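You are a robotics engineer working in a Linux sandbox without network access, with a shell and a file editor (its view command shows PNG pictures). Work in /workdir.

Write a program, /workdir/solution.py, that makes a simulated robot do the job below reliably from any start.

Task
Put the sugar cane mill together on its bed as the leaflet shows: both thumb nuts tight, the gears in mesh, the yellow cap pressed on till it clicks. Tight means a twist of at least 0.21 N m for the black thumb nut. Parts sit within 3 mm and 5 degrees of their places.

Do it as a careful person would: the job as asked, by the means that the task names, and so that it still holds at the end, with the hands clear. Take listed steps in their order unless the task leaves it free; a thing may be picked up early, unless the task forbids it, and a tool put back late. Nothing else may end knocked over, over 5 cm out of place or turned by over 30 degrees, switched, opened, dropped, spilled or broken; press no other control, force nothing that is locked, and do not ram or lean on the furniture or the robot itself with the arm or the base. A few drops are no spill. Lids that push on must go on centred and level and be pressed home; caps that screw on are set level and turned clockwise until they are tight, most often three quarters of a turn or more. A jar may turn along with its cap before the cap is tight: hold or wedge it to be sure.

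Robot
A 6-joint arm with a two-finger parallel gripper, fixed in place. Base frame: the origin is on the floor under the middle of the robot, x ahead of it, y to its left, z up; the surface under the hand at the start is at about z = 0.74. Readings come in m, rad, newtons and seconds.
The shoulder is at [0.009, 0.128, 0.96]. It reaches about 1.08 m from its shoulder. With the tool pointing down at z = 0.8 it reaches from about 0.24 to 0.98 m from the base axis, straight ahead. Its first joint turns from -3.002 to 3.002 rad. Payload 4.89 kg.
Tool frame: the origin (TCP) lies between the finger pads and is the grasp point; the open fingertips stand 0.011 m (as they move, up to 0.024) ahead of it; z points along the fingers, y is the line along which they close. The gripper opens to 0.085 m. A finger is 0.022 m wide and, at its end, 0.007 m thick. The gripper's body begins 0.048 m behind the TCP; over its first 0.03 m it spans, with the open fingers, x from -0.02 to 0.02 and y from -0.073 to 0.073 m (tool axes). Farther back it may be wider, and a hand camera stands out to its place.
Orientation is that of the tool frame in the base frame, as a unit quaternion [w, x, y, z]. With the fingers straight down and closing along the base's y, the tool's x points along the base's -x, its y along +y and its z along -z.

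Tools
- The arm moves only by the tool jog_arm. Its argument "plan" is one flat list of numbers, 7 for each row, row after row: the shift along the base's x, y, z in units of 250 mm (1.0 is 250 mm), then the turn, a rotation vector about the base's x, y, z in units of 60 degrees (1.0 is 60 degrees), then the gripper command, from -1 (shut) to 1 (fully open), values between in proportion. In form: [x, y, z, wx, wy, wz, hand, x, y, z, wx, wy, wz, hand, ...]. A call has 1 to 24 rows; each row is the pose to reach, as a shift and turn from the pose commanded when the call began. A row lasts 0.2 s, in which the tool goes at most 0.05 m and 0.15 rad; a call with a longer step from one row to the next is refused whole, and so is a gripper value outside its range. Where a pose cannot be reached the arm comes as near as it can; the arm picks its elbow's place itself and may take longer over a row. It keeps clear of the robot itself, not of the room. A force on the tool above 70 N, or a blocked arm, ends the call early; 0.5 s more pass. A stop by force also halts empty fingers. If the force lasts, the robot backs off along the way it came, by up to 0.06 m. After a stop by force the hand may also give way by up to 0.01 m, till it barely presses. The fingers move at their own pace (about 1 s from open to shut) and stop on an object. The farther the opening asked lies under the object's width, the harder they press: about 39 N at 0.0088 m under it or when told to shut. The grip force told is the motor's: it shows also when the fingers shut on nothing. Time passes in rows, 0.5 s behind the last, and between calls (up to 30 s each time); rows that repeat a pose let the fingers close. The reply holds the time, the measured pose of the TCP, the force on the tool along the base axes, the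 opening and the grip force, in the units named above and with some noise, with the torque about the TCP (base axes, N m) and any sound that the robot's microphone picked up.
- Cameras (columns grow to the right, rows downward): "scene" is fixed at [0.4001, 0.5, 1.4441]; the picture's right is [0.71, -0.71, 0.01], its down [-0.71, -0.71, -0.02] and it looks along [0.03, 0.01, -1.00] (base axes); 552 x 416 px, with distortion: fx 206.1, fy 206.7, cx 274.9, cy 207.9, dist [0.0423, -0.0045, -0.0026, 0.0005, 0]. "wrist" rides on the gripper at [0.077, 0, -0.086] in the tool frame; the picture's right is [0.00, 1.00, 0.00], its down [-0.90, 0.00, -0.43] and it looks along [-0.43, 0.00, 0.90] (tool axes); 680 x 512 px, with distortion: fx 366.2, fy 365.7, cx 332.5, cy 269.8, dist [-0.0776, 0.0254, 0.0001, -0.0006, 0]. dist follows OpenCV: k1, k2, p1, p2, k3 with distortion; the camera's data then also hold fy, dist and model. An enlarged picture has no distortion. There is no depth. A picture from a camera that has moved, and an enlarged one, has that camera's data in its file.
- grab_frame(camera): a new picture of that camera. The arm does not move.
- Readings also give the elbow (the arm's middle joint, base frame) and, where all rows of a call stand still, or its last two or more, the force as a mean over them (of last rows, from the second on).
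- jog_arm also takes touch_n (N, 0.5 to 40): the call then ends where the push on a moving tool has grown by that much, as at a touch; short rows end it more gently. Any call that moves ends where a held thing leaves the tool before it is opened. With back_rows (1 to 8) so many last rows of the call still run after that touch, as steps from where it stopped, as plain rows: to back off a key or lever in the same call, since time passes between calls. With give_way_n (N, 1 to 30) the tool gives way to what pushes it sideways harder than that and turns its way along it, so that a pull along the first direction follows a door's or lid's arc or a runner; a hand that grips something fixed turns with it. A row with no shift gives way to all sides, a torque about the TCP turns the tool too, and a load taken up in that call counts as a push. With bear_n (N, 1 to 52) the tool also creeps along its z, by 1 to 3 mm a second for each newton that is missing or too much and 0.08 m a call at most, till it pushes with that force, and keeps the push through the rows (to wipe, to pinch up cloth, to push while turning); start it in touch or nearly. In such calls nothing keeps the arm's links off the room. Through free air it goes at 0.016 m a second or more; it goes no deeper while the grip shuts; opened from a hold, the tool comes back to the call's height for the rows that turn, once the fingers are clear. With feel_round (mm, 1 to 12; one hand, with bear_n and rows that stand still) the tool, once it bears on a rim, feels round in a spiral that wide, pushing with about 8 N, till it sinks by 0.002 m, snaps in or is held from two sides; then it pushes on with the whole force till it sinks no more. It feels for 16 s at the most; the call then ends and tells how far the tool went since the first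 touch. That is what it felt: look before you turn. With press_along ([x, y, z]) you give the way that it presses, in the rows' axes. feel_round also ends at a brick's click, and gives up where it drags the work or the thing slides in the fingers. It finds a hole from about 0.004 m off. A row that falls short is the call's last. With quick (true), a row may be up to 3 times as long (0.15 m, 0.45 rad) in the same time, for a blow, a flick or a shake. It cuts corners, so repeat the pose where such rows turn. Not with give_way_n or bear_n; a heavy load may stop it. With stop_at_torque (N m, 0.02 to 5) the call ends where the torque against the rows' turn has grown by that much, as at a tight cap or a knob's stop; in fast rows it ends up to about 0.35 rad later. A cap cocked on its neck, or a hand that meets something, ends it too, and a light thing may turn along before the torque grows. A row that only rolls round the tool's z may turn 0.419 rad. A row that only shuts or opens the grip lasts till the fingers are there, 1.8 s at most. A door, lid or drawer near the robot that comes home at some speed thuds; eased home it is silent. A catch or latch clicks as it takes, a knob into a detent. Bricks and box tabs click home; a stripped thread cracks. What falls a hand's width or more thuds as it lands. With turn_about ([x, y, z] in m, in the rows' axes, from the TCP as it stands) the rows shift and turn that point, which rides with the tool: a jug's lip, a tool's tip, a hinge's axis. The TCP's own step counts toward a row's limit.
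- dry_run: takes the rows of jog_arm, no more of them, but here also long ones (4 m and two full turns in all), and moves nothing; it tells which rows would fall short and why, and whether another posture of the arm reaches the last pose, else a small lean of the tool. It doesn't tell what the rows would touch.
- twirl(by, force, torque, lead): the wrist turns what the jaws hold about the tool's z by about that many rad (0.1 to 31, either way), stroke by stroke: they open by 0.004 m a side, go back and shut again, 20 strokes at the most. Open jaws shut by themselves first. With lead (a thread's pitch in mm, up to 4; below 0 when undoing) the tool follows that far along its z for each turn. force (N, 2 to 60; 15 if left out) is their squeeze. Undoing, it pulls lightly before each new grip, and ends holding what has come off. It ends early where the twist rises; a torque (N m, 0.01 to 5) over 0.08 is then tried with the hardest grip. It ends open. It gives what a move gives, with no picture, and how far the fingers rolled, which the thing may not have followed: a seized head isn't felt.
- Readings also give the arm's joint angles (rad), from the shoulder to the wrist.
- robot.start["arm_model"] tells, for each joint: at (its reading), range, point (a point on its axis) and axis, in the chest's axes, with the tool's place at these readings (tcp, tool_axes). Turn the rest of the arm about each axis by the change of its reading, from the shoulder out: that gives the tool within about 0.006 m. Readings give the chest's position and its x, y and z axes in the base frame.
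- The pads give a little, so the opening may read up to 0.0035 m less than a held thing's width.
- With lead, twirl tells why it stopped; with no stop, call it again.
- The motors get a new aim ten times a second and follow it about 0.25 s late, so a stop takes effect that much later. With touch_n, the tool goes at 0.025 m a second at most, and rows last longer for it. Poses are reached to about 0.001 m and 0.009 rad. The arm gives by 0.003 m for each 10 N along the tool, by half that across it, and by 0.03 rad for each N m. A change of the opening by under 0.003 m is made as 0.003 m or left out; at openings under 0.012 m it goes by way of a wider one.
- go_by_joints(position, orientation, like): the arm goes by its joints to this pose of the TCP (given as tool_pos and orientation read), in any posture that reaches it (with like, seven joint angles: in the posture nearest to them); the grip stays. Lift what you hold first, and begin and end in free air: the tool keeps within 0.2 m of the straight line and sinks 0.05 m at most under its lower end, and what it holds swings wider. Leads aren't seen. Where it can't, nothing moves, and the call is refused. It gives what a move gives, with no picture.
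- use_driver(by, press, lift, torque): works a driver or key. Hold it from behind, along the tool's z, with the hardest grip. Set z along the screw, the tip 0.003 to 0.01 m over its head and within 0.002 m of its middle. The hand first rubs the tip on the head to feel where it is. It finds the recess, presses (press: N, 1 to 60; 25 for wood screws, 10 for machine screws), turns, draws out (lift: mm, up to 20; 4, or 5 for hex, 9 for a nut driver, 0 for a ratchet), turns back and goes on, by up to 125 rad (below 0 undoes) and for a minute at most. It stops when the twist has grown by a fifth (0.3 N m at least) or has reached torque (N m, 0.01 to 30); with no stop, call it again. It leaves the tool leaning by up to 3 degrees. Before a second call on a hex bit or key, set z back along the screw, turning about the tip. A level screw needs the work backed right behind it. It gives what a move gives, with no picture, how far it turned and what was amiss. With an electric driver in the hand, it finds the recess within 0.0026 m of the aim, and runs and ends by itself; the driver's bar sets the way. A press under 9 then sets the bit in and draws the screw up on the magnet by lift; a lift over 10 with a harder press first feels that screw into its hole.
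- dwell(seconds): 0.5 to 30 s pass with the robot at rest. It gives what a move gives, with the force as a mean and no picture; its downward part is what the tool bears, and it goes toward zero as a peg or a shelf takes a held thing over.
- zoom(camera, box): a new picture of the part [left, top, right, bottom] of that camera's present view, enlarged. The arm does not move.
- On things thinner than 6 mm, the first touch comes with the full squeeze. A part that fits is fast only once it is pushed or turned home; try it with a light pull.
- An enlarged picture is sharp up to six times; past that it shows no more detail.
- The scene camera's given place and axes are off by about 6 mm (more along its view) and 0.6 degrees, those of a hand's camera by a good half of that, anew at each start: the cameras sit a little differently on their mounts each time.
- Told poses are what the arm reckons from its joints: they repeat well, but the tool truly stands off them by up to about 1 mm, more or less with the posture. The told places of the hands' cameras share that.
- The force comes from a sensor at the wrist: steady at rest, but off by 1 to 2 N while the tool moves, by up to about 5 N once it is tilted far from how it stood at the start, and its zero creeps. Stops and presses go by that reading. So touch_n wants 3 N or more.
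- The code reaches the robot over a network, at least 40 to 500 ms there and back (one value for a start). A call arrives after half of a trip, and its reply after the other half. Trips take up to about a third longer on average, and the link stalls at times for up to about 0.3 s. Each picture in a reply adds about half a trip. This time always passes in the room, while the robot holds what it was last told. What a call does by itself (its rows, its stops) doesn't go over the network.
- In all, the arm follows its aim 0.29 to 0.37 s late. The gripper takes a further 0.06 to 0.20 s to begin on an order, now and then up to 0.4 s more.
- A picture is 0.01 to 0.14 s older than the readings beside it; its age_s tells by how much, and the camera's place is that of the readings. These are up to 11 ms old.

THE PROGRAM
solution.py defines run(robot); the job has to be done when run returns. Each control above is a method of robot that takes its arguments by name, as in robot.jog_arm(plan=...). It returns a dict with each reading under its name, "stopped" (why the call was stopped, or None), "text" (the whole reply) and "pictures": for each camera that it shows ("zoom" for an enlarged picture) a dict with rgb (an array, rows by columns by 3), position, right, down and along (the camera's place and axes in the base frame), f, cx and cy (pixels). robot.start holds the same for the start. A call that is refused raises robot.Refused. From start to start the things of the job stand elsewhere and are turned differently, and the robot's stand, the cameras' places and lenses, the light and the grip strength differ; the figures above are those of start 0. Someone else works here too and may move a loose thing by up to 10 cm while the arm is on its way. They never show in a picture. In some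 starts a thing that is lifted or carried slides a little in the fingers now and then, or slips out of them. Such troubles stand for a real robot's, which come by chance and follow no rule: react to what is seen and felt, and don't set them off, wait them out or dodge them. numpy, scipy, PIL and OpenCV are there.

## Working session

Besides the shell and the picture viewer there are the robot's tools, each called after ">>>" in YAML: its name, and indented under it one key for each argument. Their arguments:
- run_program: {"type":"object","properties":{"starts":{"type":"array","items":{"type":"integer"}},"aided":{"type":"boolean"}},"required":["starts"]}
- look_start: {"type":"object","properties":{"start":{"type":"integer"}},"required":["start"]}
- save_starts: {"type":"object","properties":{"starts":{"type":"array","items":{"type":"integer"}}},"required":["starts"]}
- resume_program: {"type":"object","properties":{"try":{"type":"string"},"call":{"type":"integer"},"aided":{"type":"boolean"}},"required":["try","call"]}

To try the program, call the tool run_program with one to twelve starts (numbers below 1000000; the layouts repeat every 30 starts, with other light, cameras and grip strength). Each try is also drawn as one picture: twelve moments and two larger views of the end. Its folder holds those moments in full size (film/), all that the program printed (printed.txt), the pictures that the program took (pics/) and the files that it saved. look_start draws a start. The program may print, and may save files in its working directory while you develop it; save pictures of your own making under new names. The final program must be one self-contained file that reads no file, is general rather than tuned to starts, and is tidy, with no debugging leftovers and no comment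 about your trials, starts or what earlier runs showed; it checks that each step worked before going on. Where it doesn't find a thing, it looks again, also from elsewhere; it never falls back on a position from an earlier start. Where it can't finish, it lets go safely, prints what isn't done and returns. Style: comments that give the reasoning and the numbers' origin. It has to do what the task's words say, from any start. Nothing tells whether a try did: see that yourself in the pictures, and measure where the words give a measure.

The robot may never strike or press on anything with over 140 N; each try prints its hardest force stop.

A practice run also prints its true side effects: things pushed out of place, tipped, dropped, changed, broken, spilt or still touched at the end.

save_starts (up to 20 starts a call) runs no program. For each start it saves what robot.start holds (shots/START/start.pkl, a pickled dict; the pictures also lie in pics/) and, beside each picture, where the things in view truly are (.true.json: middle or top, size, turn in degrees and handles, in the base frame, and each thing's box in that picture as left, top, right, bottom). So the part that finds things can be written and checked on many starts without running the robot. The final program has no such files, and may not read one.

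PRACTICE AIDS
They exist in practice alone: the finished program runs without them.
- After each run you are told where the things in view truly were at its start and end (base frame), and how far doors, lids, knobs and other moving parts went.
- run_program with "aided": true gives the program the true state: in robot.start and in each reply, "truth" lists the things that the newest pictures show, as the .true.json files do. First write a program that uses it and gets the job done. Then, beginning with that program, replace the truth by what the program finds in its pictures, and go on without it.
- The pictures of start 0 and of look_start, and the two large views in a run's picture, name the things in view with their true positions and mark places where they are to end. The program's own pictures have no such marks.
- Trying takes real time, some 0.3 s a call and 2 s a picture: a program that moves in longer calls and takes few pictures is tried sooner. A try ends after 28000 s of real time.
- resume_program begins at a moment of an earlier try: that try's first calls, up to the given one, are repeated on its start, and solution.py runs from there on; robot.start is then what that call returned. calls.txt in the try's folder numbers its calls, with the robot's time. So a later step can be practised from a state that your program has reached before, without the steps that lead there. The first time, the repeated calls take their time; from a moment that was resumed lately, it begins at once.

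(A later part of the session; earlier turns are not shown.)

```bash
cd /workdir && cat src/50_find* src/60_scene*
```

```text
# ---------------------------------------------------------------------------- finding things

def offsets_within(reach, step):
    """Level offsets on a square grid."""
    side = spaced(-reach, reach, step)
    return np.array([(x, y, 0) for x in side for y in side])


def in_the_way(view, point, reach, things):
    """The things that come within `reach` of the line of sight to a point."""
    line = point + spaced(0, 1, 0.04)[:, None] * (view.pose[:3, 3] - point)
    return [thing for thing in things if thing.distance(line).min() < reach + 0.01]


def search(views, shape, poses, offsets=np.zeros((1, 3)), things=(), blur=1.5):
    """The best agreement among some poses, each tried at all the offsets, and its pose."""
    blockers = [in_the_way(view, carry(poses[0], shape.middle), shape.size, things) for view in views]
    best = (-1.0, poses[0])
    for pose in poses:
        edges = [view.edges(shape, pose, others, spacing=6) for view, others in zip(views, blockers)]
        scores = sum(len(e) * view.agreement(e, pose, offsets, blur) for view, e in zip(views, edges))
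        # A handful of samples can agree by chance, so eight that agree with nothing are added.
        scores = scores / (sum(map(len, edges)) + 8)
        if scores.max() > best[0]:
            best = (scores.max(), shift(*offsets[scores.argmax()]) @ pose)
    return best


def fit(views, shape, pose, spread, pivot, things=(), widths=(3, 2, 1.2, 0.8)):
    """Refine a pose; `spread` tells how free it is along and about the axes of `pivot`."""
    def moved(six):
        return pivot @ twist(six) @ inverse(pivot) @ pose
    middle = carry(pose, shape.middle)
    sightings = [(view, view.edges(shape, pose, in_the_way(view, middle, shape.size, things), spacing=3),
                  lambda six, back=inverse(view.pose): back @ moved(six)) for view in views]
    return moved(fit_edges(sightings, spread, widths))


def scan(views, shape, pose, things):
    """Turn a long part about each of its axes in turn to where it agrees best; a fit does not reach so far."""
    side = spaced(-3 * MM, 3 * MM, 1.5 * MM)
    for axis, reach in ((1, 12), (2, 12), (0, 21), (1, 6), (2, 6), (0, 9)):
        poses = [pose @ about(shape.middle, np.eye(3)[axis] * angle * DEG) for angle in np.linspace(-reach, reach, 13)]
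        pose = search(views, shape, poses, np.array(list(itertools.product(side, side, side))), things, 2.5)[1]
    return pose


def settle(views, kind, poses, things, reach):
    """The agreement and pose of a part that rests within `reach` of one of some poses."""
    core, middle = carry(poses[0], kind.core), carry(poses[0], kind.shape.middle)
    views = [view for view in views if view.inside(view.pixels(np.array([core, middle]))).any()]
    if not views:
        return 0.0, poses[0]
    step = max(1.5 * min(view.pixel_size(core) for view in views), reach / 12)
    pose = search(views, kind.shape, poses, offsets_within(reach, step), things)[1]
    flat = lean(pose[:3, 2]) < 2 * DEG or lean(pose[:3, 2]) < 8 * DEG and kind not in (CRANK, PLATE)
    if not flat and kind in (CRANK, PLATE):
        pose = scan(views, kind.shape, pose, things)
    middle = carry(pose, kind.shape.middle)
    # What stands flat is level and at its support's height.
    spread = [3 * MM, 3 * MM, 0.2 * MM, 0.002, 0.002, 0.08 if kind.period or not flat else 1e-4]
    options = [(0.0, fit(views, kind.shape, pose, spread, shift(*middle), things))]
    if not flat:
        # What lies on its side may be propped up; how a roller has rolled about its own axis hardly shows.
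        spread = [3 * MM, 3 * MM, 3 * MM, 0.08, 0.08, 0.08 if kind in (GEAR, CRANK, PLATE) else 1e-4]
        options.append((0.02, fit(views, kind.shape, pose, spread, pose @ shift(*kind.shape.middle), things)))
        # The stripes of light along bare metal can draw a fit away from its faint outline.
        turns = [about(middle, yaw * DEG * UP) @ pose for yaw in (-4, -2, 0, 2, 4)]
        options.append((0.02, search(views, kind.shape, turns, offsets_within(step, step / 3), things, 1.0)[1]))
    scores = [search(views, kind.shape, [pose], things=things, blur=1.0)[0] - doubt for doubt, pose in options]
    return max(scores), options[np.argmax(scores)][1]


class Paint:
    """What some views show of some colours, leaving out the pixels that known things account for."""

    def __init__(self, views, colours, white, things, within):
        # Heights are kept as depths under 2 m, so that the zeros beyond a picture's edge hide everything.
        self.layers = [(view, np.dstack([cv2.GaussianBlur(view.paint(colours, white), (0, 0), 1.5),
                                         2 - view.heights(things, colours, within)])) for view in views]

    def share(self, places, marks):
        """For marks set off from each place, the share of their sightings that shows the colour."""
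        sums = np.zeros((len(places), 2))
        for view, layer in self.layers:
            near = np.flatnonzero(view.inside(view.pixels(places + marks.mean(0))))
            if len(near):
                points = places[near, None] + marks
                seen = sample(layer, view.pixels(points))
                free = points[..., 2] > 2 - seen[..., 1]
                sums[near] += np.c_[(seen[..., 0] * free).mean(1), free.mean(1)]
        return sums[:, 0] / (sums[:, 1] + 0.25)


def candidates(paint, kind, cue, rest, region):
    """Places, best first, where a part at one tilt shows its colour: how fully, and the poses to try from each end."""
    marks, flat = carry(rest, cue.marks), lean(rest[:3, 2]) < 8 * DEG
    middle = marks.mean(0)
    spread = np.linalg.norm((marks - middle)[:, :2], axis=1).max()
    # Places are those of the marks' middle, and the part turns about that.
    rest, marks = shift(*-middle * (1, 1, 0)) @ rest, marks - middle * (1, 1, 0)
    places = region[paint.share(region, offsets_within(min(spread, 15 * MM), 7 * MM) + middle * UP) > 0.1]
    if len(places) == 0:
        return
    fine = min(15 * DEG, 3 * MM / np.linalg.norm(carry(rest, kind.shape.corners)[:, :2], axis=1).max())
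    # Colour shows how a long thing is turned, though hardly which end is which.
    if spread > 26 * MM:
        step = min(15 * DEG, 6 * MM / spread)
        yaws, flips, tries = np.arange(0, 2 * np.pi, step), (0, np.pi), spaced(-step, step, min(step / 3, fine))
    else:
        places = (places[:, None] + offsets_within(1 * MM, 2 * MM)).reshape(-1, 3)
        yaws, flips, tries = [0.0], [0.0], np.arange(0, (kind.period if flat else 2 * np.pi) + 1e-6, fine)
    shares = np.array([paint.share(places, carry(turn(z=yaw), marks)) for yaw in yaws])
    if len(cue.bare):
        shares -= 0.5 * paint.share(places, carry(rest, cue.bare))
    best = shares.max(0)
    for _ in range(30):
        k = best.argmax()
        if best[k] < 0.4:
            return
        yaw = yaws[shares[:, k].argmax()]
        yield best[k], [[shift(*places[k]) @ turn(z=yaw + flip + more) @ rest for more in tries] for flip in flips]
        best[np.linalg.norm(places - places[k], axis=1) < np.clip(spread, 10 * MM, 25 * MM)] = 0


def green_patches(view, height):
    """Poses of the green areas that are as broad as the bed, the largest first."""
    step = 4 * MM
    xs = spaced(-1.2, 1.2, step)
    grid = np.stack([*np.meshgrid(xs, xs), np.full((len(xs), len(xs)), height)], -1)
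    pixels = view.pixels(grid)
    red, green, blue = np.moveaxis(sample(view.rgb, pixels).astype(float), 2, 0)
    # The bed's paint is far greener than the wall's, even under glare.
    mask = (green > 1.17 * red + 2) & (green > 1.08 * blue + 2) & (np.linalg.norm(grid[..., :2], axis=2) < 1.1)
    mask = cv2.morphologyEx(mask.astype(np.uint8), cv2.MORPH_CLOSE, np.ones((5, 5)))
    mask = cv2.morphologyEx(mask, cv2.MORPH_OPEN, cv2.getStructuringElement(cv2.MORPH_ELLIPSE, (19, 19)))
    count, labels = cv2.connectedComponents(mask)
    patches = []
    for label in range(1, count):
        points = grid[labels == label]
        area = len(points) * step ** 2
        if 0.015 < area < 0.08:
            long_side = np.linalg.eigh(np.cov(points[:, :2].T))[1][:, 1]
            patches.append((abs(np.log(area / 0.035)), shift(*points.mean(0)) @ turn(z=heading(long_side))))
    return [pose for _, pose in sorted(patches, key=first)]


def calibrate(views, finger_view, bed):
    """The camera's error on its mount and the bed's pose, from views all round the bed's holes.

    Turning about the vertical cannot show the camera's height on the tool; the fingers do.
    """
    side = spaced(-9 * MM, 9 * MM, 0.6 * MM)
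    offsets = np.array(list(itertools.product(side, side, side[::3]))) @ finger_view.pose[:3, :3].T
    score, seen_tool = -1.0, finger_view.tool
    for offsets, blur in ((offsets, 2.5), (offsets / 6, 1.0)):
        scores = finger_view.agreement(FINGER_EDGES[::3], seen_tool, offsets, blur)
        score, seen_tool = scores.max(), shift(*offsets[scores.argmax()]) @ seen_tool
    found = [search([view], BED, [bed @ turn(z=yaw * DEG) for yaw in (-1, 0, 1)], offsets_within(0.02, 1 * MM))
             for view in views]
    if score < 0.3 or sum(score > 0.45 for score, _ in found) < 3:
        raise Setback("the bed's holes or the fingers were not seen well enough")

    def bed_of(unknowns):
        return bed @ shift(*unknowns[6:9]) @ turn(z=unknowns[9])

    # Each sighting: a view, edges, where they seem to be, and where they are by the unknowns.
    sightings = [(view, view.edges(BED_HOLES, pose, spacing=4), pose, bed_of)
                 for view, (score, pose) in zip(views, found) if score > 0.45]
    sightings.append((finger_view, FINGER_EDGES, seen_tool, lambda _: finger_view.tool))
    spread = np.array([3 * MM] * 3 + [0.006] * 3 + [0.01, 0.01, 0.01, 0.03])

    def misses(unknowns):
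        pixels = [view.project(carry(inverse(view.told @ twist(unknowns)) @ pose_of(unknowns), edges[::20, :3]))
                  - view.pixels(carry(seen, edges[::20, :3])) for view, edges, seen, pose_of in sightings]
        return np.r_[np.vstack(pixels).ravel() / 3, unknowns / spread]

    rough = least_squares(misses, np.zeros(10), x_scale=spread).x
    unknowns = rough + fit_edges(
        [(view, edges, lambda more, told=view.told, pose_of=pose_of:
          inverse(told @ twist(rough + more)) @ pose_of(rough + more)) for view, edges, _, pose_of in sightings],
        spread, (4, 3, 2, 1.5, 1, 0.7))
    return twist(unknowns), bed_of(unknowns)


# ---------------------------------------------------------------------------- the work place

# Edge agreement: true parts reach 0.5 to 0.9 (fine teeth from afar 0.45), bare table stays under 0.35.
SURE, LIKELY, CHANCE = 0.62, 0.42, 0.35
PLAIN = (RACK, PLATE, GEAR)       # nothing else has their colour and size


class Scene:
    """What is known to stand on the table."""

    def __init__(self, bed):
        self.bed = Thing(BED, bed)
        self.level = bed[2, 3] - FLOOR_HEIGHT
        self.table = Thing(Shape(plain_boxes=[np.r_[TABLE_XS, TABLE_YS, -0.02, -0.01] / MM]), raised(bed, -FLOOR_HEIGHT))
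        self.leaflet = None
        self.loose, self.fitted = [], []
        self.doubtful = []          # found, but not yet seen from near by
        self.mistaken = []          # found, but not there when seen from near by
        self.failed = []            # tool poses at which a grasp did not work
        self.white = np.ones(3, np.float32)

    def things(self, but=None):
        every = [self.bed, self.leaflet, *self.fitted, *self.loose]
        return [thing for thing in every if thing is not None and thing is not but]

    def grid(self, step, inset=0.0):
        """Places over the table but not under the leaflet, at height zero."""
        xs, ys = (spaced(low + inset, high - inset, step) for low, high in (TABLE_XS, TABLE_YS))
        places = carry(self.bed.pose, np.stack(np.meshgrid(xs, ys, -FLOOR_HEIGHT), -1).reshape(-1, 3))
        if self.leaflet:
            x, y, _ = carry(inverse(self.leaflet.pose), places).T
            places = places[(np.abs(x) > 0.215) | (y < 0)]
        return places * (1, 1, 0)

    def supports(self, fallen):
        """Places where parts may rest: on the table, and after a fall on top of the things there too."""
        tops = [thing.skin[thing.distance(thing.skin + 2 * MM * UP) > 1.9 * MM]
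                for thing in self.things(self.leaflet) if fallen]
        return np.vstack([self.grid(4 * MM) + self.level * UP, *tops])

    def missing(self, kind):
        return kind.count - sum(part.kind is kind for part in self.loose + self.fitted)

    def forget(self, part):
        self.loose.remove(part)
        if part in self.doubtful:
            self.doubtful.remove(part)
            self.mistaken.append(part)

    def find_backdrop(self, views):
        """Take the table's colour, and find the leaflet that stands behind the bed."""
        places = (self.grid(0.01, 0.01) + self.level * UP)[:, None]
        colours = np.vstack([sample(view.rgb, view.pixels(places))[view.inside(view.pixels(places))] for view in views])
        # Bare table is most of what is seen and lighter than nearly all the rest.
        self.white = np.median(colours[colours.sum(1) > np.percentile(colours.sum(1), 40)], axis=0).astype(np.float32)
        poses = [self.bed.pose @ shift(0, 0.2, -FLOOR_HEIGHT) @ turn(z=yaw) @ turn(x=LEAFLET_SLOPE)
                 for yaw in np.arange(-15, 16, 1.5) * DEG]
        score, pose = search(views, LEAFLET, poses, offsets_within(0.13, 4 * MM), [self.bed], blur=2.5)
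        if score > 0.3:
            pose = fit(views, LEAFLET, pose, [4 * MM, 4 * MM, 1e-4, 1e-4, 1e-4, 0.03], shift(*pose[:3, 3]), [self.bed])
            self.leaflet = Thing(LEAFLET, pose)

    def find_parts(self, views, fallen=False):
        """Add the missing parts that these views show, the plainest sightings first."""
        found = {}
        for threshold, kind in itertools.product((SURE, LIKELY, CHANCE), KINDS):
            # Each part that is added explains more of the pictures, so the search for the rest is renewed.
            key = kind, len(self.loose)
            if key not in found:
                found[key] = self.sightings(views, kind, fallen)
            self.accept(found[key], CHANCE if kind in PLAIN else threshold, fallen)

    def sightings(self, views, kind, fallen, near=None):
        """Agreements and poses at which a missing part of this kind may be: anywhere, or close by a point."""
        def possible(guess):
            """A first guess from colour alone may be 6 mm out."""
            poses = [pose for poses in guess[1] for pose in poses[len(poses) // 2 % 10::10]]
            return not all(self.clash(kind.at(pose), things + sure, 6 * MM) for pose in poses)

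        found, sure, things = [], [], self.things()
        if not self.missing(kind):
            return found
        region, tries = self.supports(fallen), 3 if fallen else kind.count + 4
        if near is not None:
            region = region[np.linalg.norm((region - near)[:, :2], axis=1) < 0.02 + kind.shape.size]
            tries = 3 if kind.shape.size > 0.035 else 1
        for cue in kind.cues[:1 + fallen]:
            # The floor and the walls share the parts' colours. A pillar's top may be seen against them all the same.
            paint = Paint(views, cue.colours, self.white, things, None if cue is PILLAR.cues[0] else self.table)
            # Seen from afar, a fallen part's edges fit poorly, so its colour counts too. A lying pillar's always do.
            worth = 0.5 if fallen and near is None else 0.3 * (cue is PILLAR.cues[1])
            tilts = itertools.takewhile(lambda _: len(sure) < self.missing(kind), cue.tilts)
            guesses = (guess for tilt in tilts for guess in itertools.islice(
                filter(possible, candidates(paint, kind, cue, kind.resting(tilt), region)), tries))
            # Of a long part's many tilts, colour alone can rule out most.
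            if len(cue.tilts) > 12:
                guesses = sorted(guesses, key=first)[-10:]
            for share, ends in guesses:
                score, pose = max((settle(views, kind, poses, things, 6 * MM) for poses in ends), key=first)
                part, guess = kind.at(pose), kind.at(ends[0][0])
                DEBUG(kind.name, np.arccos(guess.pose[2, 2] * 0.99999), score, pose)
                if abs(part.skin[:, 2].min() - guess.skin[:, 2].min()) < (4 + 4 * fallen) * MM or score > SURE and fallen:
                    doubt = 0.03 * (not upright(guess.pose)) + self.sunk(part)
                    found.append((score + worth * (share - 0.55) - doubt, part))
                    # Unless parts have fallen, a sure sighting needs no second explanation.
                    sure += [part] * bool(score > SURE and not fallen)
        return found

    def sunk(self, part):
        """What a supposed part's agreement is marked down by: 0.03 for each millimetre too far into the table."""
        return 0.03 * max(0.0, (self.level - part.skin[:, 2].min()) / MM - 1.5)

    def accept(self, sightings, threshold, fallen):
        for score, part in sorted(sightings, key=first, reverse=True):
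            kind = part.kind
            refuted = any(other.kind is kind and apart(other.pose, part.pose) < 6 * MM for other in self.mistaken)
            if score > threshold and self.missing(kind) and not refuted and not self.clash(part, self.things()):
                part.score = score
                self.loose.append(part)
                if score < 0.7 and kind not in PLAIN or fallen:
                    self.doubtful.append(part)

    def confirm(self, part, views, reach=4 * MM):
        """Refine a loose part's pose; whether it is there."""
        score, pose = settle(views, part.kind, [part.pose], self.things(part), reach)
        DEBUG("confirm " + part.kind.name, 0, score, inverse(part.pose) @ pose)
        there = score > (LIKELY if upright(part.pose) else CHANCE)
        if there:
            part.pose = pose
        return there

    def study(self, part, views):
        """Work out afresh how a part lies, from close views all round it; whether it is there."""
        self.loose.remove(part)
        things = self.things()
        score, pose = settle(views, part.kind, [part.pose], things, 6 * MM)
        options = [(score - 0.03 * (not upright(pose)) - self.sunk(part.kind.at(pose)), part.kind.at(pose)),
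                   *self.sightings(views, part.kind, True, part.middle)]
        self.loose.append(part)
        options = [(score, other.pose) for score, other in options if score > LIKELY and not self.clash(other, things)]
        DEBUG("confirm study " + str(sorted([(round(float(s), 2), round(np.arccos(p[2, 2] * .99999) / DEG)) for s, p in options])[::-1][:6]), 0, score, inverse(part.pose) @ pose)
        if options:
            part.pose = max(options, key=first)[1]
            # A pillar's ends are alike, and it is easiest to stand up by the one nearer to the robot.
            if part.kind is PILLAR and part.pose[:3, 2] @ (3 * UP - part.middle) < 0:
                part.pose = part.pose @ about(part.shape.middle, (np.pi, 0, 0))
        return bool(options)

    def moved(self, views, but=None):
        """The loose parts that these views should show and do not."""
        sights = {part: [view for view in views if self.in_full_view(part, view)] for part in self.loose}
        return [part for part, seen in sights.items() if part is not but and seen and not self.confirm(part, seen)]

    def in_full_view(self, part, view):
        """Whether most of a part's edges are in a picture, with nothing known in front of them."""
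        eye = view.pose[:3, 3]
        every = part.shape.edges(carry(inverse(part.pose), eye), 5 * view.pixel_size(part.middle))
        blockers = in_the_way(view, part.middle, part.shape.size, self.things(part))
        return len(view.edges(part.shape, part.pose, blockers)) > 0.75 * len(every)

    @staticmethod
    def clash(part, things, depth=3 * MM):
        """Whether a supposed part would reach into a thing by more than the pictures can be wrong."""
        centres = carry(part.pose, [cloud.mean(0) for cloud in part.shape.clouds])
        return any(min(thing.distance(part.skin).min(), part.distance(thing.skin).min()) < -depth
                   or thing.distance(centres).min() < 3 * MM - depth for thing in things
                   if np.linalg.norm(thing.middle - part.middle) < thing.shape.size + part.shape.size)


def DEBUG(*a):
    pass
```

```bash
cd /workdir && cat src/70_plan*
```

```text
# ---------------------------------------------------------------------------- room to move

TIGHT = 1.5 * MM      # the least room that the pictures and the arm are good for
ROOMY = 6 * MM        # more room than this earns a grasp no further credit
STEEPEST = 66 * DEG   # a flatter hand would bring the wrist down to the table
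NO_ROOM = -1.0
DEPTHS = (16, 12, 9, 7, 5, 3, 1, -1, -3, -9)      # mm that the fingertips may reach past the point that they pinch


class Room:
    """Measures how near the hand, or what it holds, comes to the table and the things on it."""

    def __init__(self, arm, things, level, slack=0.0):
        self.arm, self.things, self.level, self.slack = arm, things, level, slack
        self.points = np.vstack([thing.skin for thing in things])

    def gap(self, shape, pose, most=ROOMY):
        """The distance from a shape to the nearest thing, or `most` if that is less."""
        corners = carry(pose, shape.corners)
        near = self.points[((self.points > corners.min(0) - most) & (self.points < corners.max(0) + most)).all(1)]
        near = carry(inverse(pose), near)
        near = near[((near > shape.corners.min(0) - most) & (near < shape.corners.max(0) + most)).all(1)]
        return min(most, shape.distance(near).min()) if len(near) else most

    def along(self, shape, poses):
        """The least gap over some poses; the search ends at the first that overlaps."""
        least = ROOMY
        for pose in poses:
            least = min(least, self.gap(shape, pose))
            if least < 0:
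                break
        return least

    def overhead(self, shape, pose):
        """The least gap as a shape rises straight up from a pose."""
        return self.along(shape, (raised(pose, z * MM) for z in (4, 9, 16, 25, 37, 52, 70, 92, 120)))

    def above_table(self, shape, pose):
        return carry(pose, shape.corners)[:, 2].min() - self.level

    def reaches(self, pose):
        """Whether the arm can take this pose with its wrist housings (6 cm in radius) clear."""
        joints = self.arm.solve(pose, self.slack)
        if joints is None:
            return False
        housings = self.arm.forward(joints)[2][3:5]
        return housings[:, 2].min() > self.level + 0.08 and all(
            thing.distance(housings).min() > 0.075 for thing in self.things)

    def for_hand(self, tool, opening, back, enters=True, rises=True):
        """The least gap at a pose, as the hand comes in along its fingers from `back` away, and as it rises."""
        hand, hover = hand_shape(round(opening, 4)), tool @ shift(z=-back)
        heights = carry(tool, hand.corners)[:, 2] - self.level
        # Only the fingers' ends may come near the table.
        if heights.min() < 1 * MM or heights[hand.corners[:, 2] < -0.025].min() < 8 * MM:
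            return NO_ROOM
        gap, leans = self.gap(hand, tool), lean(tool[:3, 2]) > 3 * DEG
        if gap < 0 or not (self.reaches(tool) and self.reaches(raised(hover, 0.03))):
            return NO_ROOM
        if rises or not leans:
            gap = min(gap, self.overhead(hand, tool))
        if enters and leans and gap > 0:
            way_in = (tool @ shift(z=-depth) for depth in spaced(0, back, 0.015)[1:])
            gap = min(gap, self.along(hand, way_in), self.overhead(hand, hover))
        return gap

    def higher(self, pose):
        """A pose 12 mm up, and drawn in or out if the arm would not reach it otherwise; or None."""
        inwards = -self.arm.outwards(pose) / np.linalg.norm(self.arm.outwards(pose))
        poses = (shift(*inwards * length * MM) @ raised(pose, 12 * MM) for length in (0, 3, 6, 9, -4, -8))
        return next((pose for pose in poses if self.arm.solve(pose, self.slack) is not None), None)

    def route(self, start, end, load, margin):
        """The poses up and the poses down of a way to `end`, no higher than `load` needs; or None.

        A load is a list of shapes and their poses in the tool's axes.
        """
        def crowded(pose, margin):
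            return any(min(self.gap(shape, pose @ held, margin), self.above_table(shape, pose @ held)) < margin
                       for shape, held in load)

        climbs = [[start], [end]]
        while max(map(len, climbs)) < 32:
            way = self.arm.way_to(climbs[0][-1], climbs[1][-1], 0.1)
            blocked = next((k for k, pose in enumerate(way) if crowded(pose, margin)), None)
            if blocked is None:
                blocked = next((k for k in range(1, len(way) - 1, 3) if not self.reaches(way[k])), None)
            if blocked is None:
                # Of a climb's plumb stretch only the ends matter.
                up, down = ([pose for k, pose in enumerate(climb)
                             if k in (0, len(climb) - 1) or (climb[k + 1] - pose)[:2, 3].any()] for climb in climbs)
                return up[1:], down[::-1]
            # Raise the end that is nearer to the obstacle, or the lower one if it is midway.
            share = blocked / (len(way) - 1)
            for k in sorted((0, 1), key=lambda k: abs(k - share) + 5 * climbs[k][-1][2, 3] * (0.15 < share < 0.85)):
                pose = self.higher(climbs[k][-1])
                if pose is not None and not ((pose - climbs[k][0])[:2, 3].any() and crowded(pose, TIGHT)):
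                    climbs[k].append(pose)
                    break
            else:
                break
        return None


class Grasp:
    """A pinch whose fingertips reach `depth` past a point of the part, and `aside` of it (millimetres)."""

    def __init__(self, kind, point, width, axes, depth=0, aside=0, cost=0.0, lifts=True):
        self.kind, self.width, self.cost, self.lifts = kind, width * MM, cost, lifts
        self.tip = fingertip(self.width)
        self.rest = np.eye(4)       # how the part is to be put down
        self.tool = shift(*np.multiply(point, MM)) @ axes @ shift(aside * MM, 0, depth * MM - self.tip)

    @cached_property
    def skin(self):
        """The part's skin in the tool's axes."""
        return carry(inverse(self.tool), self.kind.shape.skin)

    @cached_property
    def back(self):
        """How far the hand has to draw back for its tips to be 15 mm clear of the part."""
        x, y, z = self.skin.T
        return self.tip - z[(np.abs(x) < 0.015) & (np.abs(y) < self.width / 2 + 0.015)].min(initial=self.tip) + 0.015

    def fouls(self):
        """Whether the opened hand would meet the part itself."""
        hand = hand_shape(round(self.width + 7 * MM, 4))
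        return any(hand.distance(self.skin + (0, 0, z)).min() < 2 * MM for z in (0, 0.01, 0.025))


def fitting_grasps(kind):
    """Grasps from straight above, with the fingertips just clear of what the part is fitted on."""
    if kind is PLATE:
        return [Grasp(kind, (x, 0, 1.8), 44, hand_down(yaw), cost=abs(x) / 6) for x in (0, -12, 12) for yaw in (0, np.pi)]
    if kind is CRANK:
        return [Grasp(kind, (x, 0, 3), 16, hand_down(yaw), cost=(x - 27) / 6) for x in (27, 38) for yaw in (0, np.pi)]
    if kind in (KING, SIDE):
        return [Grasp(kind, (0, 0, 89), 8.4, hand_down(k * np.pi / 2)) for k in range(4)]
    # A pillar is held high, so that its stud stays below the knuckles.
    low = {STRAINER: 13.5, BUSH: 13.5, PILLAR: 53, NUT: 3, GEAR: 12, CAP: 2}[kind]
    return [Grasp(kind, (0, 0, low), kind.holds[0][3], hand_down(k * 15 * DEG)) for k in range(24)]


def pinches(kind):
    """Every pinch of a part: its point, its width, the hand's axes and a line, in millimetre steps, along its faces."""
    yaws = np.arange(24) * 15 * DEG
    for x, low, high, width in kind.holds:
        line = np.array([(x, 0, z) for z in range(low, high + 1)])
        heights = {high, *np.clip(kind.shape.middle[2] / MM + np.array([0, -18, 18]) * (high - low > 40), low, high)}
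        for z, yaw, pitch in itertools.product(heights, (0, np.pi) if kind is PLATE or width == 16 else yaws,
                                               np.arange(-180, 180, 10) * DEG):
            yield np.array([x, 0, z]), width, hand_down(yaw, pitch), line
    # A round part on its side can also be taken by its two ends.
    _, low, high, width = kind.holds[0]
    if kind not in (KING, SIDE):
        low, high = 0, kind.shape.corners[:, 2].max() / MM
    for yaw in yaws if kind not in (PLATE, CRANK) else ():
        point, axes = np.array([0, 0, (low + high) / 2]), hand_down(yaw, np.pi / 2) @ turn(z=np.pi / 2)
        yield point, high - low, axes, point + np.arange(-width / 2, width / 2)[:, None] * axes[:3, 2]


def handling_grasps(part, rest, depths):
    """All grasps, the cheapest first, that can take a part as it lies and put it down in the pose `rest`.

    Turning a part over takes a hand that leans one way to pick it up and the other way to put it down.
    """
    kind, options = part.kind, []
    for point, width, axes, line in pinches(kind):
        closing = part.pose[:3, :3] @ axes[:3, 1]
        if part.pose[2, :3] @ axes[:3, 2] > -np.cos(STEEPEST) or abs(closing[2]) > np.sin(32 * DEG):
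            continue
        # A part that is laid down is rolled about its axis so that the hand comes from above.
        poses = [part.pose, rest if upright(rest) else rest @ turn(z=-heading(axes[:3, 2] + 1e-6 * axes[:3, 0]))]
        leans = np.arccos(np.clip([-pose[2, :3] @ axes[:3, 2] for pose in poses], -1, 1))
        if leans.max() < STEEPEST:
            # Weight that hangs beside the line between the pads twists the part round in them.
            lever = (part.middle - carry(part.pose, point * MM)) * (1, 1, 0) / MM
            beside = np.linalg.norm(np.cross(lever, closing))
            cost = ((leans / (35 * DEG)) ** 2).sum() + 6 * abs(closing[2]) + beside / 10 + abs(lever @ closing) / 20
            options.append((cost + 2 * abs(axes[2, 1]), point, width, axes, line, poses, beside < 26))
    for cost, point, width, axes, line, poses, lifts in sorted(options, key=first):
        # A leaning finger gets a low part only with its lower corner, so that corner may be put nearer the middle.
        upwards = np.sign(np.round(part.pose[2, :3] @ axes[:3, 0], 1))
        for depth, aside in itertools.product(depths, sorted({0, 6 * upwards, 9 * upwards}, key=abs)):
            grasp = Grasp(kind, point, width, axes, depth, aside, cost, lifts)
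            tips = carry(grasp.tool, [(a, b, grasp.tip) for a in (-0.011, 0.011)
                                      for b in (-grasp.width / 2 - 0.013, grasp.width / 2 + 0.013)])
            across, _, ahead = carry(inverse(grasp.tool), line * MM).T
            on_pad = ((np.abs(across) < 0.01) & (ahead < grasp.tip - 1 * MM) & (ahead > grasp.tip - 0.035)).sum()
            if on_pad >= min(0.4 * len(line), 10) and all(
                    carry(pose, tips)[:, 2].min() > carry(pose, kind.shape.corners)[:, 2].min() + 2 * MM
                    for pose in poses) and not grasp.fouls():
                grasp.rest = poses[1]
                yield grasp
                break


def hooks():
    """Ways to set the shut fingers' lower corner behind the plate, to draw it in when it lies too far off to pinch."""
    for pitch, side in itertools.product(np.array([10, 20, 30, 40]) * DEG, (1, -1)):
        point = (0, side * (26 + 8 * np.tan(pitch)), 2.5)
        yield Grasp(PLATE, point, 0, hand_down(side * np.pi / 2, -pitch), aside=-11, cost=pitch / (10 * DEG), lifts=False)


class Plan:
    """How to take a part: the grasp, the opening for it, a slide that frees the part, and where it goes."""

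    def __init__(self, part, grasp, opening=None, slide=np.zeros(3), worth=0.0):
        self.part, self.grasp, self.slide, self.worth = part, grasp, slide, worth
        self.opening, self.goal = opening or grasp.width + 7 * MM, None


class Planner:
    """Finds ways to take one loose part and to put it somewhere."""

    def __init__(self, arm, scene, part, least=TIGHT):
        self.arm, self.scene, self.part, self.least = arm, scene, part, least
        self.room = Room(arm, scene.things(part), scene.level)

    @cached_property
    def slides(self):
        """Level shifts, the best first, after which the part can rise: it may lie partly under the bed."""
        shape, pose = self.part.shape, self.part.pose
        if self.room.overhead(shape, pose) > 1 * MM:
            return [np.zeros(3)]
        least, found = min(self.room.gap(shape, pose), 1 * MM) - 0.6 * MM, []
        for angle in np.arange(24) * 15 * DEG:
            way, clear = np.array([np.cos(angle), np.sin(angle), 0]), []
            for length in np.arange(1, 36) * 5 * MM:
                moved = shift(*way * length) @ pose
                if len(clear) == 5 or self.room.gap(shape, moved) < least:
                    break
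                if self.room.overhead(shape, moved) > 2 * MM:
                    clear.append(length)
            if clear:
                found.append((clear[0] - 0.02 * len(clear), way * clear[-1]))
        return [slide for _, slide in sorted(found, key=first)]

    @cached_property
    def drags(self):
        """Level shifts, the best first, that bring a part in from beyond the reach of an upright hand."""
        out, found = self.arm.outwards(shift(*self.part.middle)), []
        for angle in heading(-out) + np.arange(-5, 6) * 12 * DEG if np.linalg.norm(out) > 0.85 else ():
            ways = spaced(0.01, 0.16, 0.01)[:, None] * (np.cos(angle), np.sin(angle), 0)
            clear = list(itertools.takewhile(
                lambda way: self.room.gap(self.part.shape, shift(*way) @ self.part.pose) == ROOMY, ways))
            if len(clear) > 3:
                found.append((np.linalg.norm(out + clear[-2]), clear[-2]))
        return [drag for _, drag in sorted(found, key=first)]

    def pick(self, grasp):
        """The plan to take the part with this grasp, or None."""
        tool = self.part.pose @ grasp.tool
        opening = grasp.width + 7 * MM
        slides = self.slides if grasp.lifts else [slide for slide in self.slides if slide.any()] or self.drags
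        gap = self.room.for_hand(tool, opening, grasp.back, rises=not slides[0].any()) if slides else NO_ROOM
        if gap < self.least:
            return None
        if gap == ROOMY and self.room.for_hand(tool, opening + 5 * MM, grasp.back) == ROOMY:
            opening += 5 * MM
        for slide in slides:
            length = np.linalg.norm(slide)
            # A hook can only pull straight back.
            if grasp.width == 0 and np.cos(heading(slide) - heading(tool[:3, 0])) < np.cos(15 * DEG):
                continue
            way = [shift(*slide * share) @ tool for share in spaced(0, 1, 0.008 / max(length, 1e-9))[1:]]
            if length == 0 or min(self.room.along(hand_shape(round(opening, 4)), way),
                                  self.room.for_hand(way[-1], opening, grasp.back, not grasp.lifts)) >= self.least:
                failures = sum(apart(tool, other) < 8 * MM and np.linalg.norm(turn_between(tool, other)) < 25 * DEG
                               for other in self.scene.failed)
                return Plan(self.part, grasp, opening, slide, gap / MM - grasp.cost - length / 0.1 - 3 * failures)
        return None

    def best(self, grasps, goal_for):
        """The best plan among grasps, given cheapest first, for which `goal_for` finds a pose to go to."""
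        best = None
        for grasp in grasps if self.slides else ():
            if best and best.worth > ROOMY / MM - grasp.cost - 0.2 - np.linalg.norm(best.slide) / 0.1:
                break
            plan = self.pick(grasp)
            if plan and (best is None or plan.worth > best.worth):
                plan.goal = goal_for(plan)
                best = best if plan.goal is None else plan
        return best

    def fitting(self, place):
        """The plan to carry the part straight to its place, or None."""
        if not upright(self.part.pose):
            return None
        grasps = fitting_grasps(self.part.kind)
        for grasp in grasps:
            grasp.cost += 0.3 * askew(self.part.pose @ grasp.tool)
        return self.best(sorted(grasps, key=lambda grasp: grasp.cost),
                         lambda plan: place.turned_for(self.room, plan.grasp))

    @cached_property
    def spots(self):
        """Some bare places on the table, near the part and within easy reach."""
        places = self.scene.grid(0.025, inset=0.09)
        reach = np.linalg.norm(places[:, :2] - self.arm.foot[:2], axis=1)
        places = places[(reach > 0.5) & (reach < 0.82)]
        free = cKDTree(self.room.points[:, :2]).query(places[:, :2])[0] - self.part.shape.size
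        worth = np.minimum(free, 0.06) - 0.06 * np.linalg.norm(places[:, :2] - self.part.middle[:2], axis=1)
        spots = []
        for place in places[np.argsort(-worth)]:
            if len(spots) < 5 and all(np.linalg.norm(place - spot) > 0.08 for spot in spots):
                spots.append(place)
        return spots

    def parking(self, grasp, tool):
        """A pose at a bare spot for the part, with the tool at `tool` in its axes; a lying one points at the robot."""
        shape = self.part.shape
        rest = shift(*-carry(grasp.rest, shape.middle) * (1, 1, 0)) @ grasp.rest
        rest = raised(rest, self.scene.level - carry(rest, shape.corners)[:, 2].min())
        lying = abs(rest[2, 2]) < 0.5
        for spot in self.spots:
            yaws = np.arange(12) * 30 * DEG if rest[2, 2] > 0.1 or not lying else heading(-spot) + np.array([0, 0.4, -0.4])
            poses = [shift(*spot) @ turn(z=yaw) @ rest for yaw in yaws]
            for pose in sorted(poses, key=lambda pose: askew(pose @ tool)):
                # What is laid down is next taken by a hand that leans over its upper end.
                again = shift(*spot[:2], self.scene.level + 0.035) @ hand_down(heading(-pose[:3, 2]), -45 * DEG)
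                if self.room.gap(shape, pose, 0.022) == 0.022 and all(
                        self.room.for_hand(hand, grasp.width + 0.012, grasp.back) == ROOMY
                        for hand in [pose @ tool] + [again] * bool(lying and rest[2, 2] < 0.1)):
                    return pose
        return None

    def staging(self):
        """The plan to stand the part up at a bare spot; failing that, to make that possible."""
        def goal_for(plan):
            return self.parking(plan.grasp, plan.grasp.tool) if plan.grasp.lifts else shift(*plan.slide) @ part.pose

        part = self.part
        # A squat part need only be tipped past its balance: it rocks onto its base, or at worst onto its side.
        # Where there is no room even for that, it is brought out as it lies.
        tilts = ((0,) if upright(part.pose) or part.kind is PLATE else
                 (0, 90) if part.kind in (KING, SIDE, PILLAR, CRANK) else (0, 20, 40, 60, 70, 90, 110, 140, 180))
        # A deep grasp is the safest; a shallow one needs less room.
        choices = [handling_grasps(part, part.kind.resting((0, tilt * DEG, 0), self.scene.level), depths)
                   for depths in (DEPTHS, DEPTHS[::-1]) for tilt in tilts]
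        plans = (self.best(grasps, goal_for) for grasps in choices + [hooks()] * (part.kind is PLATE))
        return next(filter(None, plans), None)


def askew(tool):
    """How far a tool is turned from the arm's easiest posture, with the camera looking outwards."""
    return abs(wrap(heading(tool[:3, 1]) - np.pi / 2 - heading(tool[:3, 3])))


class Place:
    """Where one part belongs, and how far its step has come."""

    def __init__(self, bed, kind, seat, yaw, mouth):
        self.kind, self.mouth = kind, mouth * MM
        self.pose = bed @ shift(*np.multiply(seat, MM)) @ turn(z=yaw * DEG)
        self.tried = self.done = False
        self.fastened = kind not in (NUT, CAP)

    def room_at(self, room, tool, grasp):
        """The gap that the hand has here. Its tips are meant to end just above the seat, so that is not counted."""
        return room.for_hand(raised(tool, 4.5 * MM), grasp.width + 6 * MM, self.mouth + 0.015)

    def turned_for(self, room, grasp):
        """Of the part's equal poses here, the one that leaves the hand most room, or None."""
        poses = [self.pose @ turn(z=yaw) for yaw in np.arange(0, 6.28, self.kind.period or 15 * DEG)]
        best, worth = None, TIGHT / MM - 1
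        for cost, pose in sorted(((0.3 * askew(pose @ grasp.tool), pose) for pose in poses), key=first):
            if worth > ROOMY / MM - cost - 0.5:
                break
            gap = self.room_at(room, pose @ grasp.tool, grasp)
            if gap > TIGHT and gap / MM - cost > worth:
                best, worth = pose, gap / MM - cost
        return best
```

```bash
cd /workdir && cat src/80_look*
```

```text
# ---------------------------------------------------------------------------- looking round

# Changes to a wanted view, the smallest first: their cost, turn, pitch and the factor on its distance.
VIEW_CHANGES = sorted((abs(yaw) + 3 * abs(pitch) + 4 * (factor - 1), yaw, pitch, factor) for yaw, pitch, factor
                      in itertools.product(np.arange(-5, 6) * 0.5, np.arange(-5, 4) * 0.15, (1, 1.25)))
ALL_ROUND = (2.1, 0, -2.1)


def aimed(point, distance, yaw, pitch):
    """The tool's pose that puts a point in the middle of the camera's view, at this distance."""
    axes = hand_down(yaw, pitch)
    camera = axes @ MOUNT
    return shift(*(point - camera[:3, 3] - distance * camera[:3, 2])) @ axes


class Lookout:
    """Takes the hand about the table, and keeps the scene up to date with what its camera sees."""

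    def __init__(self, arm):
        self.arm, self.scene = arm, None
        self.bearings = itertools.cycle((0.8, -0.8, 1.6, -1.6, 0.0))
        self.bearing = 0.0          # of the next looks, from straight outwards; it changes after a setback
        self.surveys = 0

    def room(self, slack=0.0):
        return Room(self.arm, self.scene.things(), self.scene.level, slack)

    def travel(self, end, hold=None):
        """Go to a pose over whatever is in the way; with a part, by the route where a slip does least harm."""
        # An arm that stands awkwardly has to be let out through postures that are as bad.
        room, start = self.room(slack=max(0.0, 0.05 - self.arm.ease(self.arm.joints))), self.arm.pose
        load = [(hand_shape(round(self.arm.opening, 3)), np.eye(4))] + ([(hold.part.shape, hold.pose)] if hold else [])
        for margin in (0.012, 0.006) if hold else (0.03, 0.01):
            routes = [room.route(start, end, load, margin)]
            for stop in self.stops(end, hold) if hold else ():
                if before := room.route(start, stop, load, margin):
                    # There is no need to come down at the stop.
                    after = room.route(before[1][0], end, load, margin)
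                    routes.append(after and (before[0] + before[1][:1] + after[0], after[1]))
            routes = [up + down for up, down in filter(None, routes)]
            if routes:
                return self.arm.move(*min(routes, key=lambda route: self.harm([start, *route], hold) if hold else 0))
        raise Setback("no clear way was found")

    def stops(self, end, hold):
        """Low poses round the bed, a hand's width off it, that are not far out of a held part's way."""
        scene, part, here = self.scene, hold.part.kind.at(end @ hold.pose), hold.thing.middle
        x = carry(inverse(scene.bed.pose), part.middle)[0]
        for stop in [(x, -0.15), (x, 0.11), (-0.21, -0.12), (0.21, -0.12), (-0.21, 0.08), (0.21, 0.08)]:
            stop = carry(scene.bed.pose, (*stop, 0))
            legs = np.linalg.norm([(stop - here)[:2], (stop - part.middle)[:2], (part.middle - here)[:2]], axis=1)
            pose = shift(*(stop - part.middle)[:2], scene.level + 0.015 - part.skin[:, 2].min()) @ end
            if legs[0] + legs[1] < legs[2] + 0.15 and legs.min() > 0.05 and self.arm.solve(pose) is not None:
                yield pose

    def harm(self, poses, hold):
        """A route's length, counting more where the part is high, over loose things and above all over the mill."""
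        scene, shape = self.scene, hold.part.shape
        corners = [carry(pose @ hold.pose, shape.middle) for pose in poses]
        points = np.vstack([np.linspace(a, b, 20) for a, b in zip(corners, corners[1:])])
        under = points * (1, 1, 0) + (scene.level + 0.02) * UP
        weights = 1 + sum((4 if thing is scene.bed else 1) * (thing.distance(under) < 0.025)
                          for thing in [scene.bed, *scene.loose])
        return (weights * (points[:, 2] - scene.level + 0.02))[1:] @ np.linalg.norm(np.diff(points, axis=0), axis=1)

    def look(self, point, distance, span, yaw=0.0, pitch=0.0, part=None):
        """A picture of a point, from as near to the view asked for as leaves `part` in sight and the hand room."""
        room, least, best = self.room(), np.inf, None
        for cost, more_yaw, more_pitch, factor in VIEW_CHANGES:
            pose = aimed(point, distance * factor, heading(point) + yaw + more_yaw, pitch + more_pitch)
            if cost < least and room.gap(hand_shape(FULL_OPENING), pose, 0.03) == 0.03 and room.reaches(pose):
                if part:
                    points, eye = part.skin[::20], (pose @ MOUNT)[:3, 3]
                    cost += 5 * np.any([thing.hides(points, eye, 0) for thing in self.scene.things(part)], 0).mean()
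                if cost < least:
                    least, best = cost, pose
        if best is None:
            raise Setback("no place to look from was found")
        if np.abs(best - self.arm.pose).max() > 0.01:
            self.travel(best)
        if self.arm.opening < FULL_OPENING - 3 * MM:
            self.arm.set_opening(FULL_OPENING)
        return self.arm.picture(point, span)

    def bed_guesses(self):
        """Places to look for the bed: green areas in the scene camera's picture, then all round the robot."""
        picture = self.arm.robot.grab_frame(camera="scene")["pictures"]["scene"]
        yield from (pose[:3, 3] for pose in green_patches(View(picture), TABLE_NOMINAL + FLOOR_HEIGHT))
        for angle in heading(self.arm.pose[:3, 3]) + np.array([0, 0.6, 1.2, -0.6, -1.2]):
            yield np.array([0.68 * np.cos(angle), 0.68 * np.sin(angle), TABLE_NOMINAL + FLOOR_HEIGHT])

    def find_bed(self):
        """The bed's pose to a few millimetres. The hand keeps above anything that could stand on the table."""
        for point in self.bed_guesses():
            poses = (aimed(point, 0.45, heading(point), pitch) for pitch in (0.1, 0, -0.2, 0.3))
            pose = next((pose for pose in poses if self.arm.solve(pose) is not None), None)
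            if pose is not None:
                self.arm.move(pose)
                view = self.arm.picture(point, 0.6)
                for patch in green_patches(view, point[2]):
                    # The spout faces the robot, and the middle hole lies 17.5 mm behind the tray's middle.
                    guess = patch @ turn(z=np.pi * (patch[:3, 1] @ point < 0)) @ shift(y=17.5 * MM)
                    score, bed = search([view], BED, [guess @ turn(z=yaw * DEG) for yaw in range(-8, 9)],
                                        offsets_within(0.03, 2 * MM))
                    if score > 0.4:
                        return bed
        raise Setback("the bed was not seen")

    def set_up(self):
        """Find the bed, calibrate the camera on it and find the parts."""
        arm = self.arm
        arm.mount_error = np.eye(4)
        self.scene = Scene(self.find_bed())
        bed = self.scene.bed.pose
        middle = carry(bed, (0, -0.015, 0))
        back = heading(bed[:3, 1]) - heading(middle) + 0.2 * self.bearing
        views = [self.look(middle, 0.3, 0.25, back + yaw) for yaw in (0, 1.5, 2.6, -2.6, -1.5)]
        views.append(self.look(middle, 0.36, 0.25, back, -0.4))
        arm.mount_error, bed = calibrate(views, arm.picture(carry(arm.pose, (0.011, 0, -0.005)), 0.125), bed)
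        self.scene = Scene(bed)
        self.take_stock()

    def survey(self):
        """Overlapping pictures of the whole table, aimed differently each time."""
        bed, views, odd = self.scene.bed.pose, [], self.surveys % 2
        xs = (-0.52, -0.28, 0, 0.28, 0.52) if odd else (-0.45, -0.15, 0.15, 0.45)
        for x, y in [(x, -0.13 - 0.04 * odd) for x in xs] + [(x, 0.12) for x in xs[::-1]]:
            point = carry(bed, (x, y, -FLOOR_HEIGHT))
            yaw = heading(bed[:3, 1]) - 0.6 * x - heading(point) + 0.3 * odd + 0.3 * self.bearing
            views.append(self.look(point, 0.46, 0.62, yaw, 0.3 if odd else 0.15))
        self.surveys += 1
        self.scene.find_backdrop(views)
        self.scene.mistaken.clear()
        return views

    def take_stock(self, near=None):
        """Look for the missing parts: round the point where one was lost, if any, then twice all over the table."""
        scene = self.scene
        for sweep in range(near is None, 3):
            if sweep == 0:
                near = near * (1, 1, 0) + scene.level * UP
                views = [self.look(near, 0.38, 0.5, self.bearing + yaw, 0.15) for yaw in ALL_ROUND]
                # What fell may have knocked something else.
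                for part in scene.moved(views):
                    self.check(part)
            else:
                views = self.survey()
            # A false sighting may have stood in the way of a true one, so each refusal earns another search.
            for _ in range(3):
                fallen = near is not None or sweep == 2
                scene.find_parts(views, fallen)
                if all([self.check(part, fallen) for part in scene.doubtful[:]]):
                    break
            if not any(map(scene.missing, KINDS)):
                return

    def check(self, part, fallen=False):
        """Measure a loose part from near by; if it is not there, forget it."""
        def view(yaw):
            return self.look(part.middle, 0.28, 0.07 + 2.4 * part.shape.size, self.bearing + yaw, part=part)

        scene = self.scene
        # One view cannot tell which way up a fallen part is, nor how high it is propped.
        if fallen or not upright(part.pose):
            there = scene.study(part, [view(yaw) for yaw in ALL_ROUND])
        else:
            there = any(scene.confirm(part, [view(yaw)], 0.012) for yaw in (0, 1.4))
        if not there:
            scene.forget(part)
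        elif part in scene.doubtful:
            scene.doubtful.remove(part)
        return there

    def inspect(self, part):
        """Measure a part and what stands round it, any of which may have been moved; whether it is there."""
        scene = self.scene
        for other in scene.moved([self.look(part.middle, 0.28, 0.36, self.bearing, part=part)], part) + [part]:
            if other in scene.loose and not self.check(other):
                self.take_stock(other.middle)
        if part in scene.loose and part.kind in SQUARES and upright(part.pose):
            shape, step = SQUARES[part.kind]
            view = self.arm.picture(carry(part.pose, shape.middle), 0.05)
            poses = [part.pose @ turn(z=yaw) for yaw in np.arange(0, 89 * DEG, step)]
            score, pose = search([view], shape, poses, offsets_within(0.8 * MM, 0.4 * MM), blur=2.5)
            DEBUG("square", 0, score, inverse(part.pose) @ pose)
            part.pose = frame(pose[:3, :3], part.pose[:3, 3])
        return part in scene.loose

    def on_place(self, place, view):
        """The part that a picture shows on a place or above it on its shaft, or None."""
        kind, things = place.kind, self.scene.things()
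        yaws = {KING: (0, 22, 45, 67), SIDE: (0, 22, 45, 67), GEAR: range(-15, 15, 3), CRANK: range(-12, 13)}
        poses = [place.pose @ turn(z=yaw * DEG) for yaw in yaws.get(kind, (0,))]
        offsets = offsets_within(0.5 * MM, 0.5 * MM) + spaced(-1 * MM, place.mouth, 0.5 * MM)[:, None, None] * UP
        pose = search([view], kind.shape, poses, offsets.reshape(-1, 3), things, blur=2.5)[1]
        pose = fit([view], kind.shape, pose, [0.3 * MM, 0.3 * MM, 1 * MM, 0.003, 0.003, 0.03 if kind.period else 1e-4],
                   pose @ shift(*kind.shape.middle), things, (3, 2, 1))
        score = search([view], kind.shape, [pose], things=things)[0]
        DEBUG("on_place " + kind.name, 0, score, inverse(place.pose) @ pose)
        return kind.at(pose) if score > LIKELY else None
```

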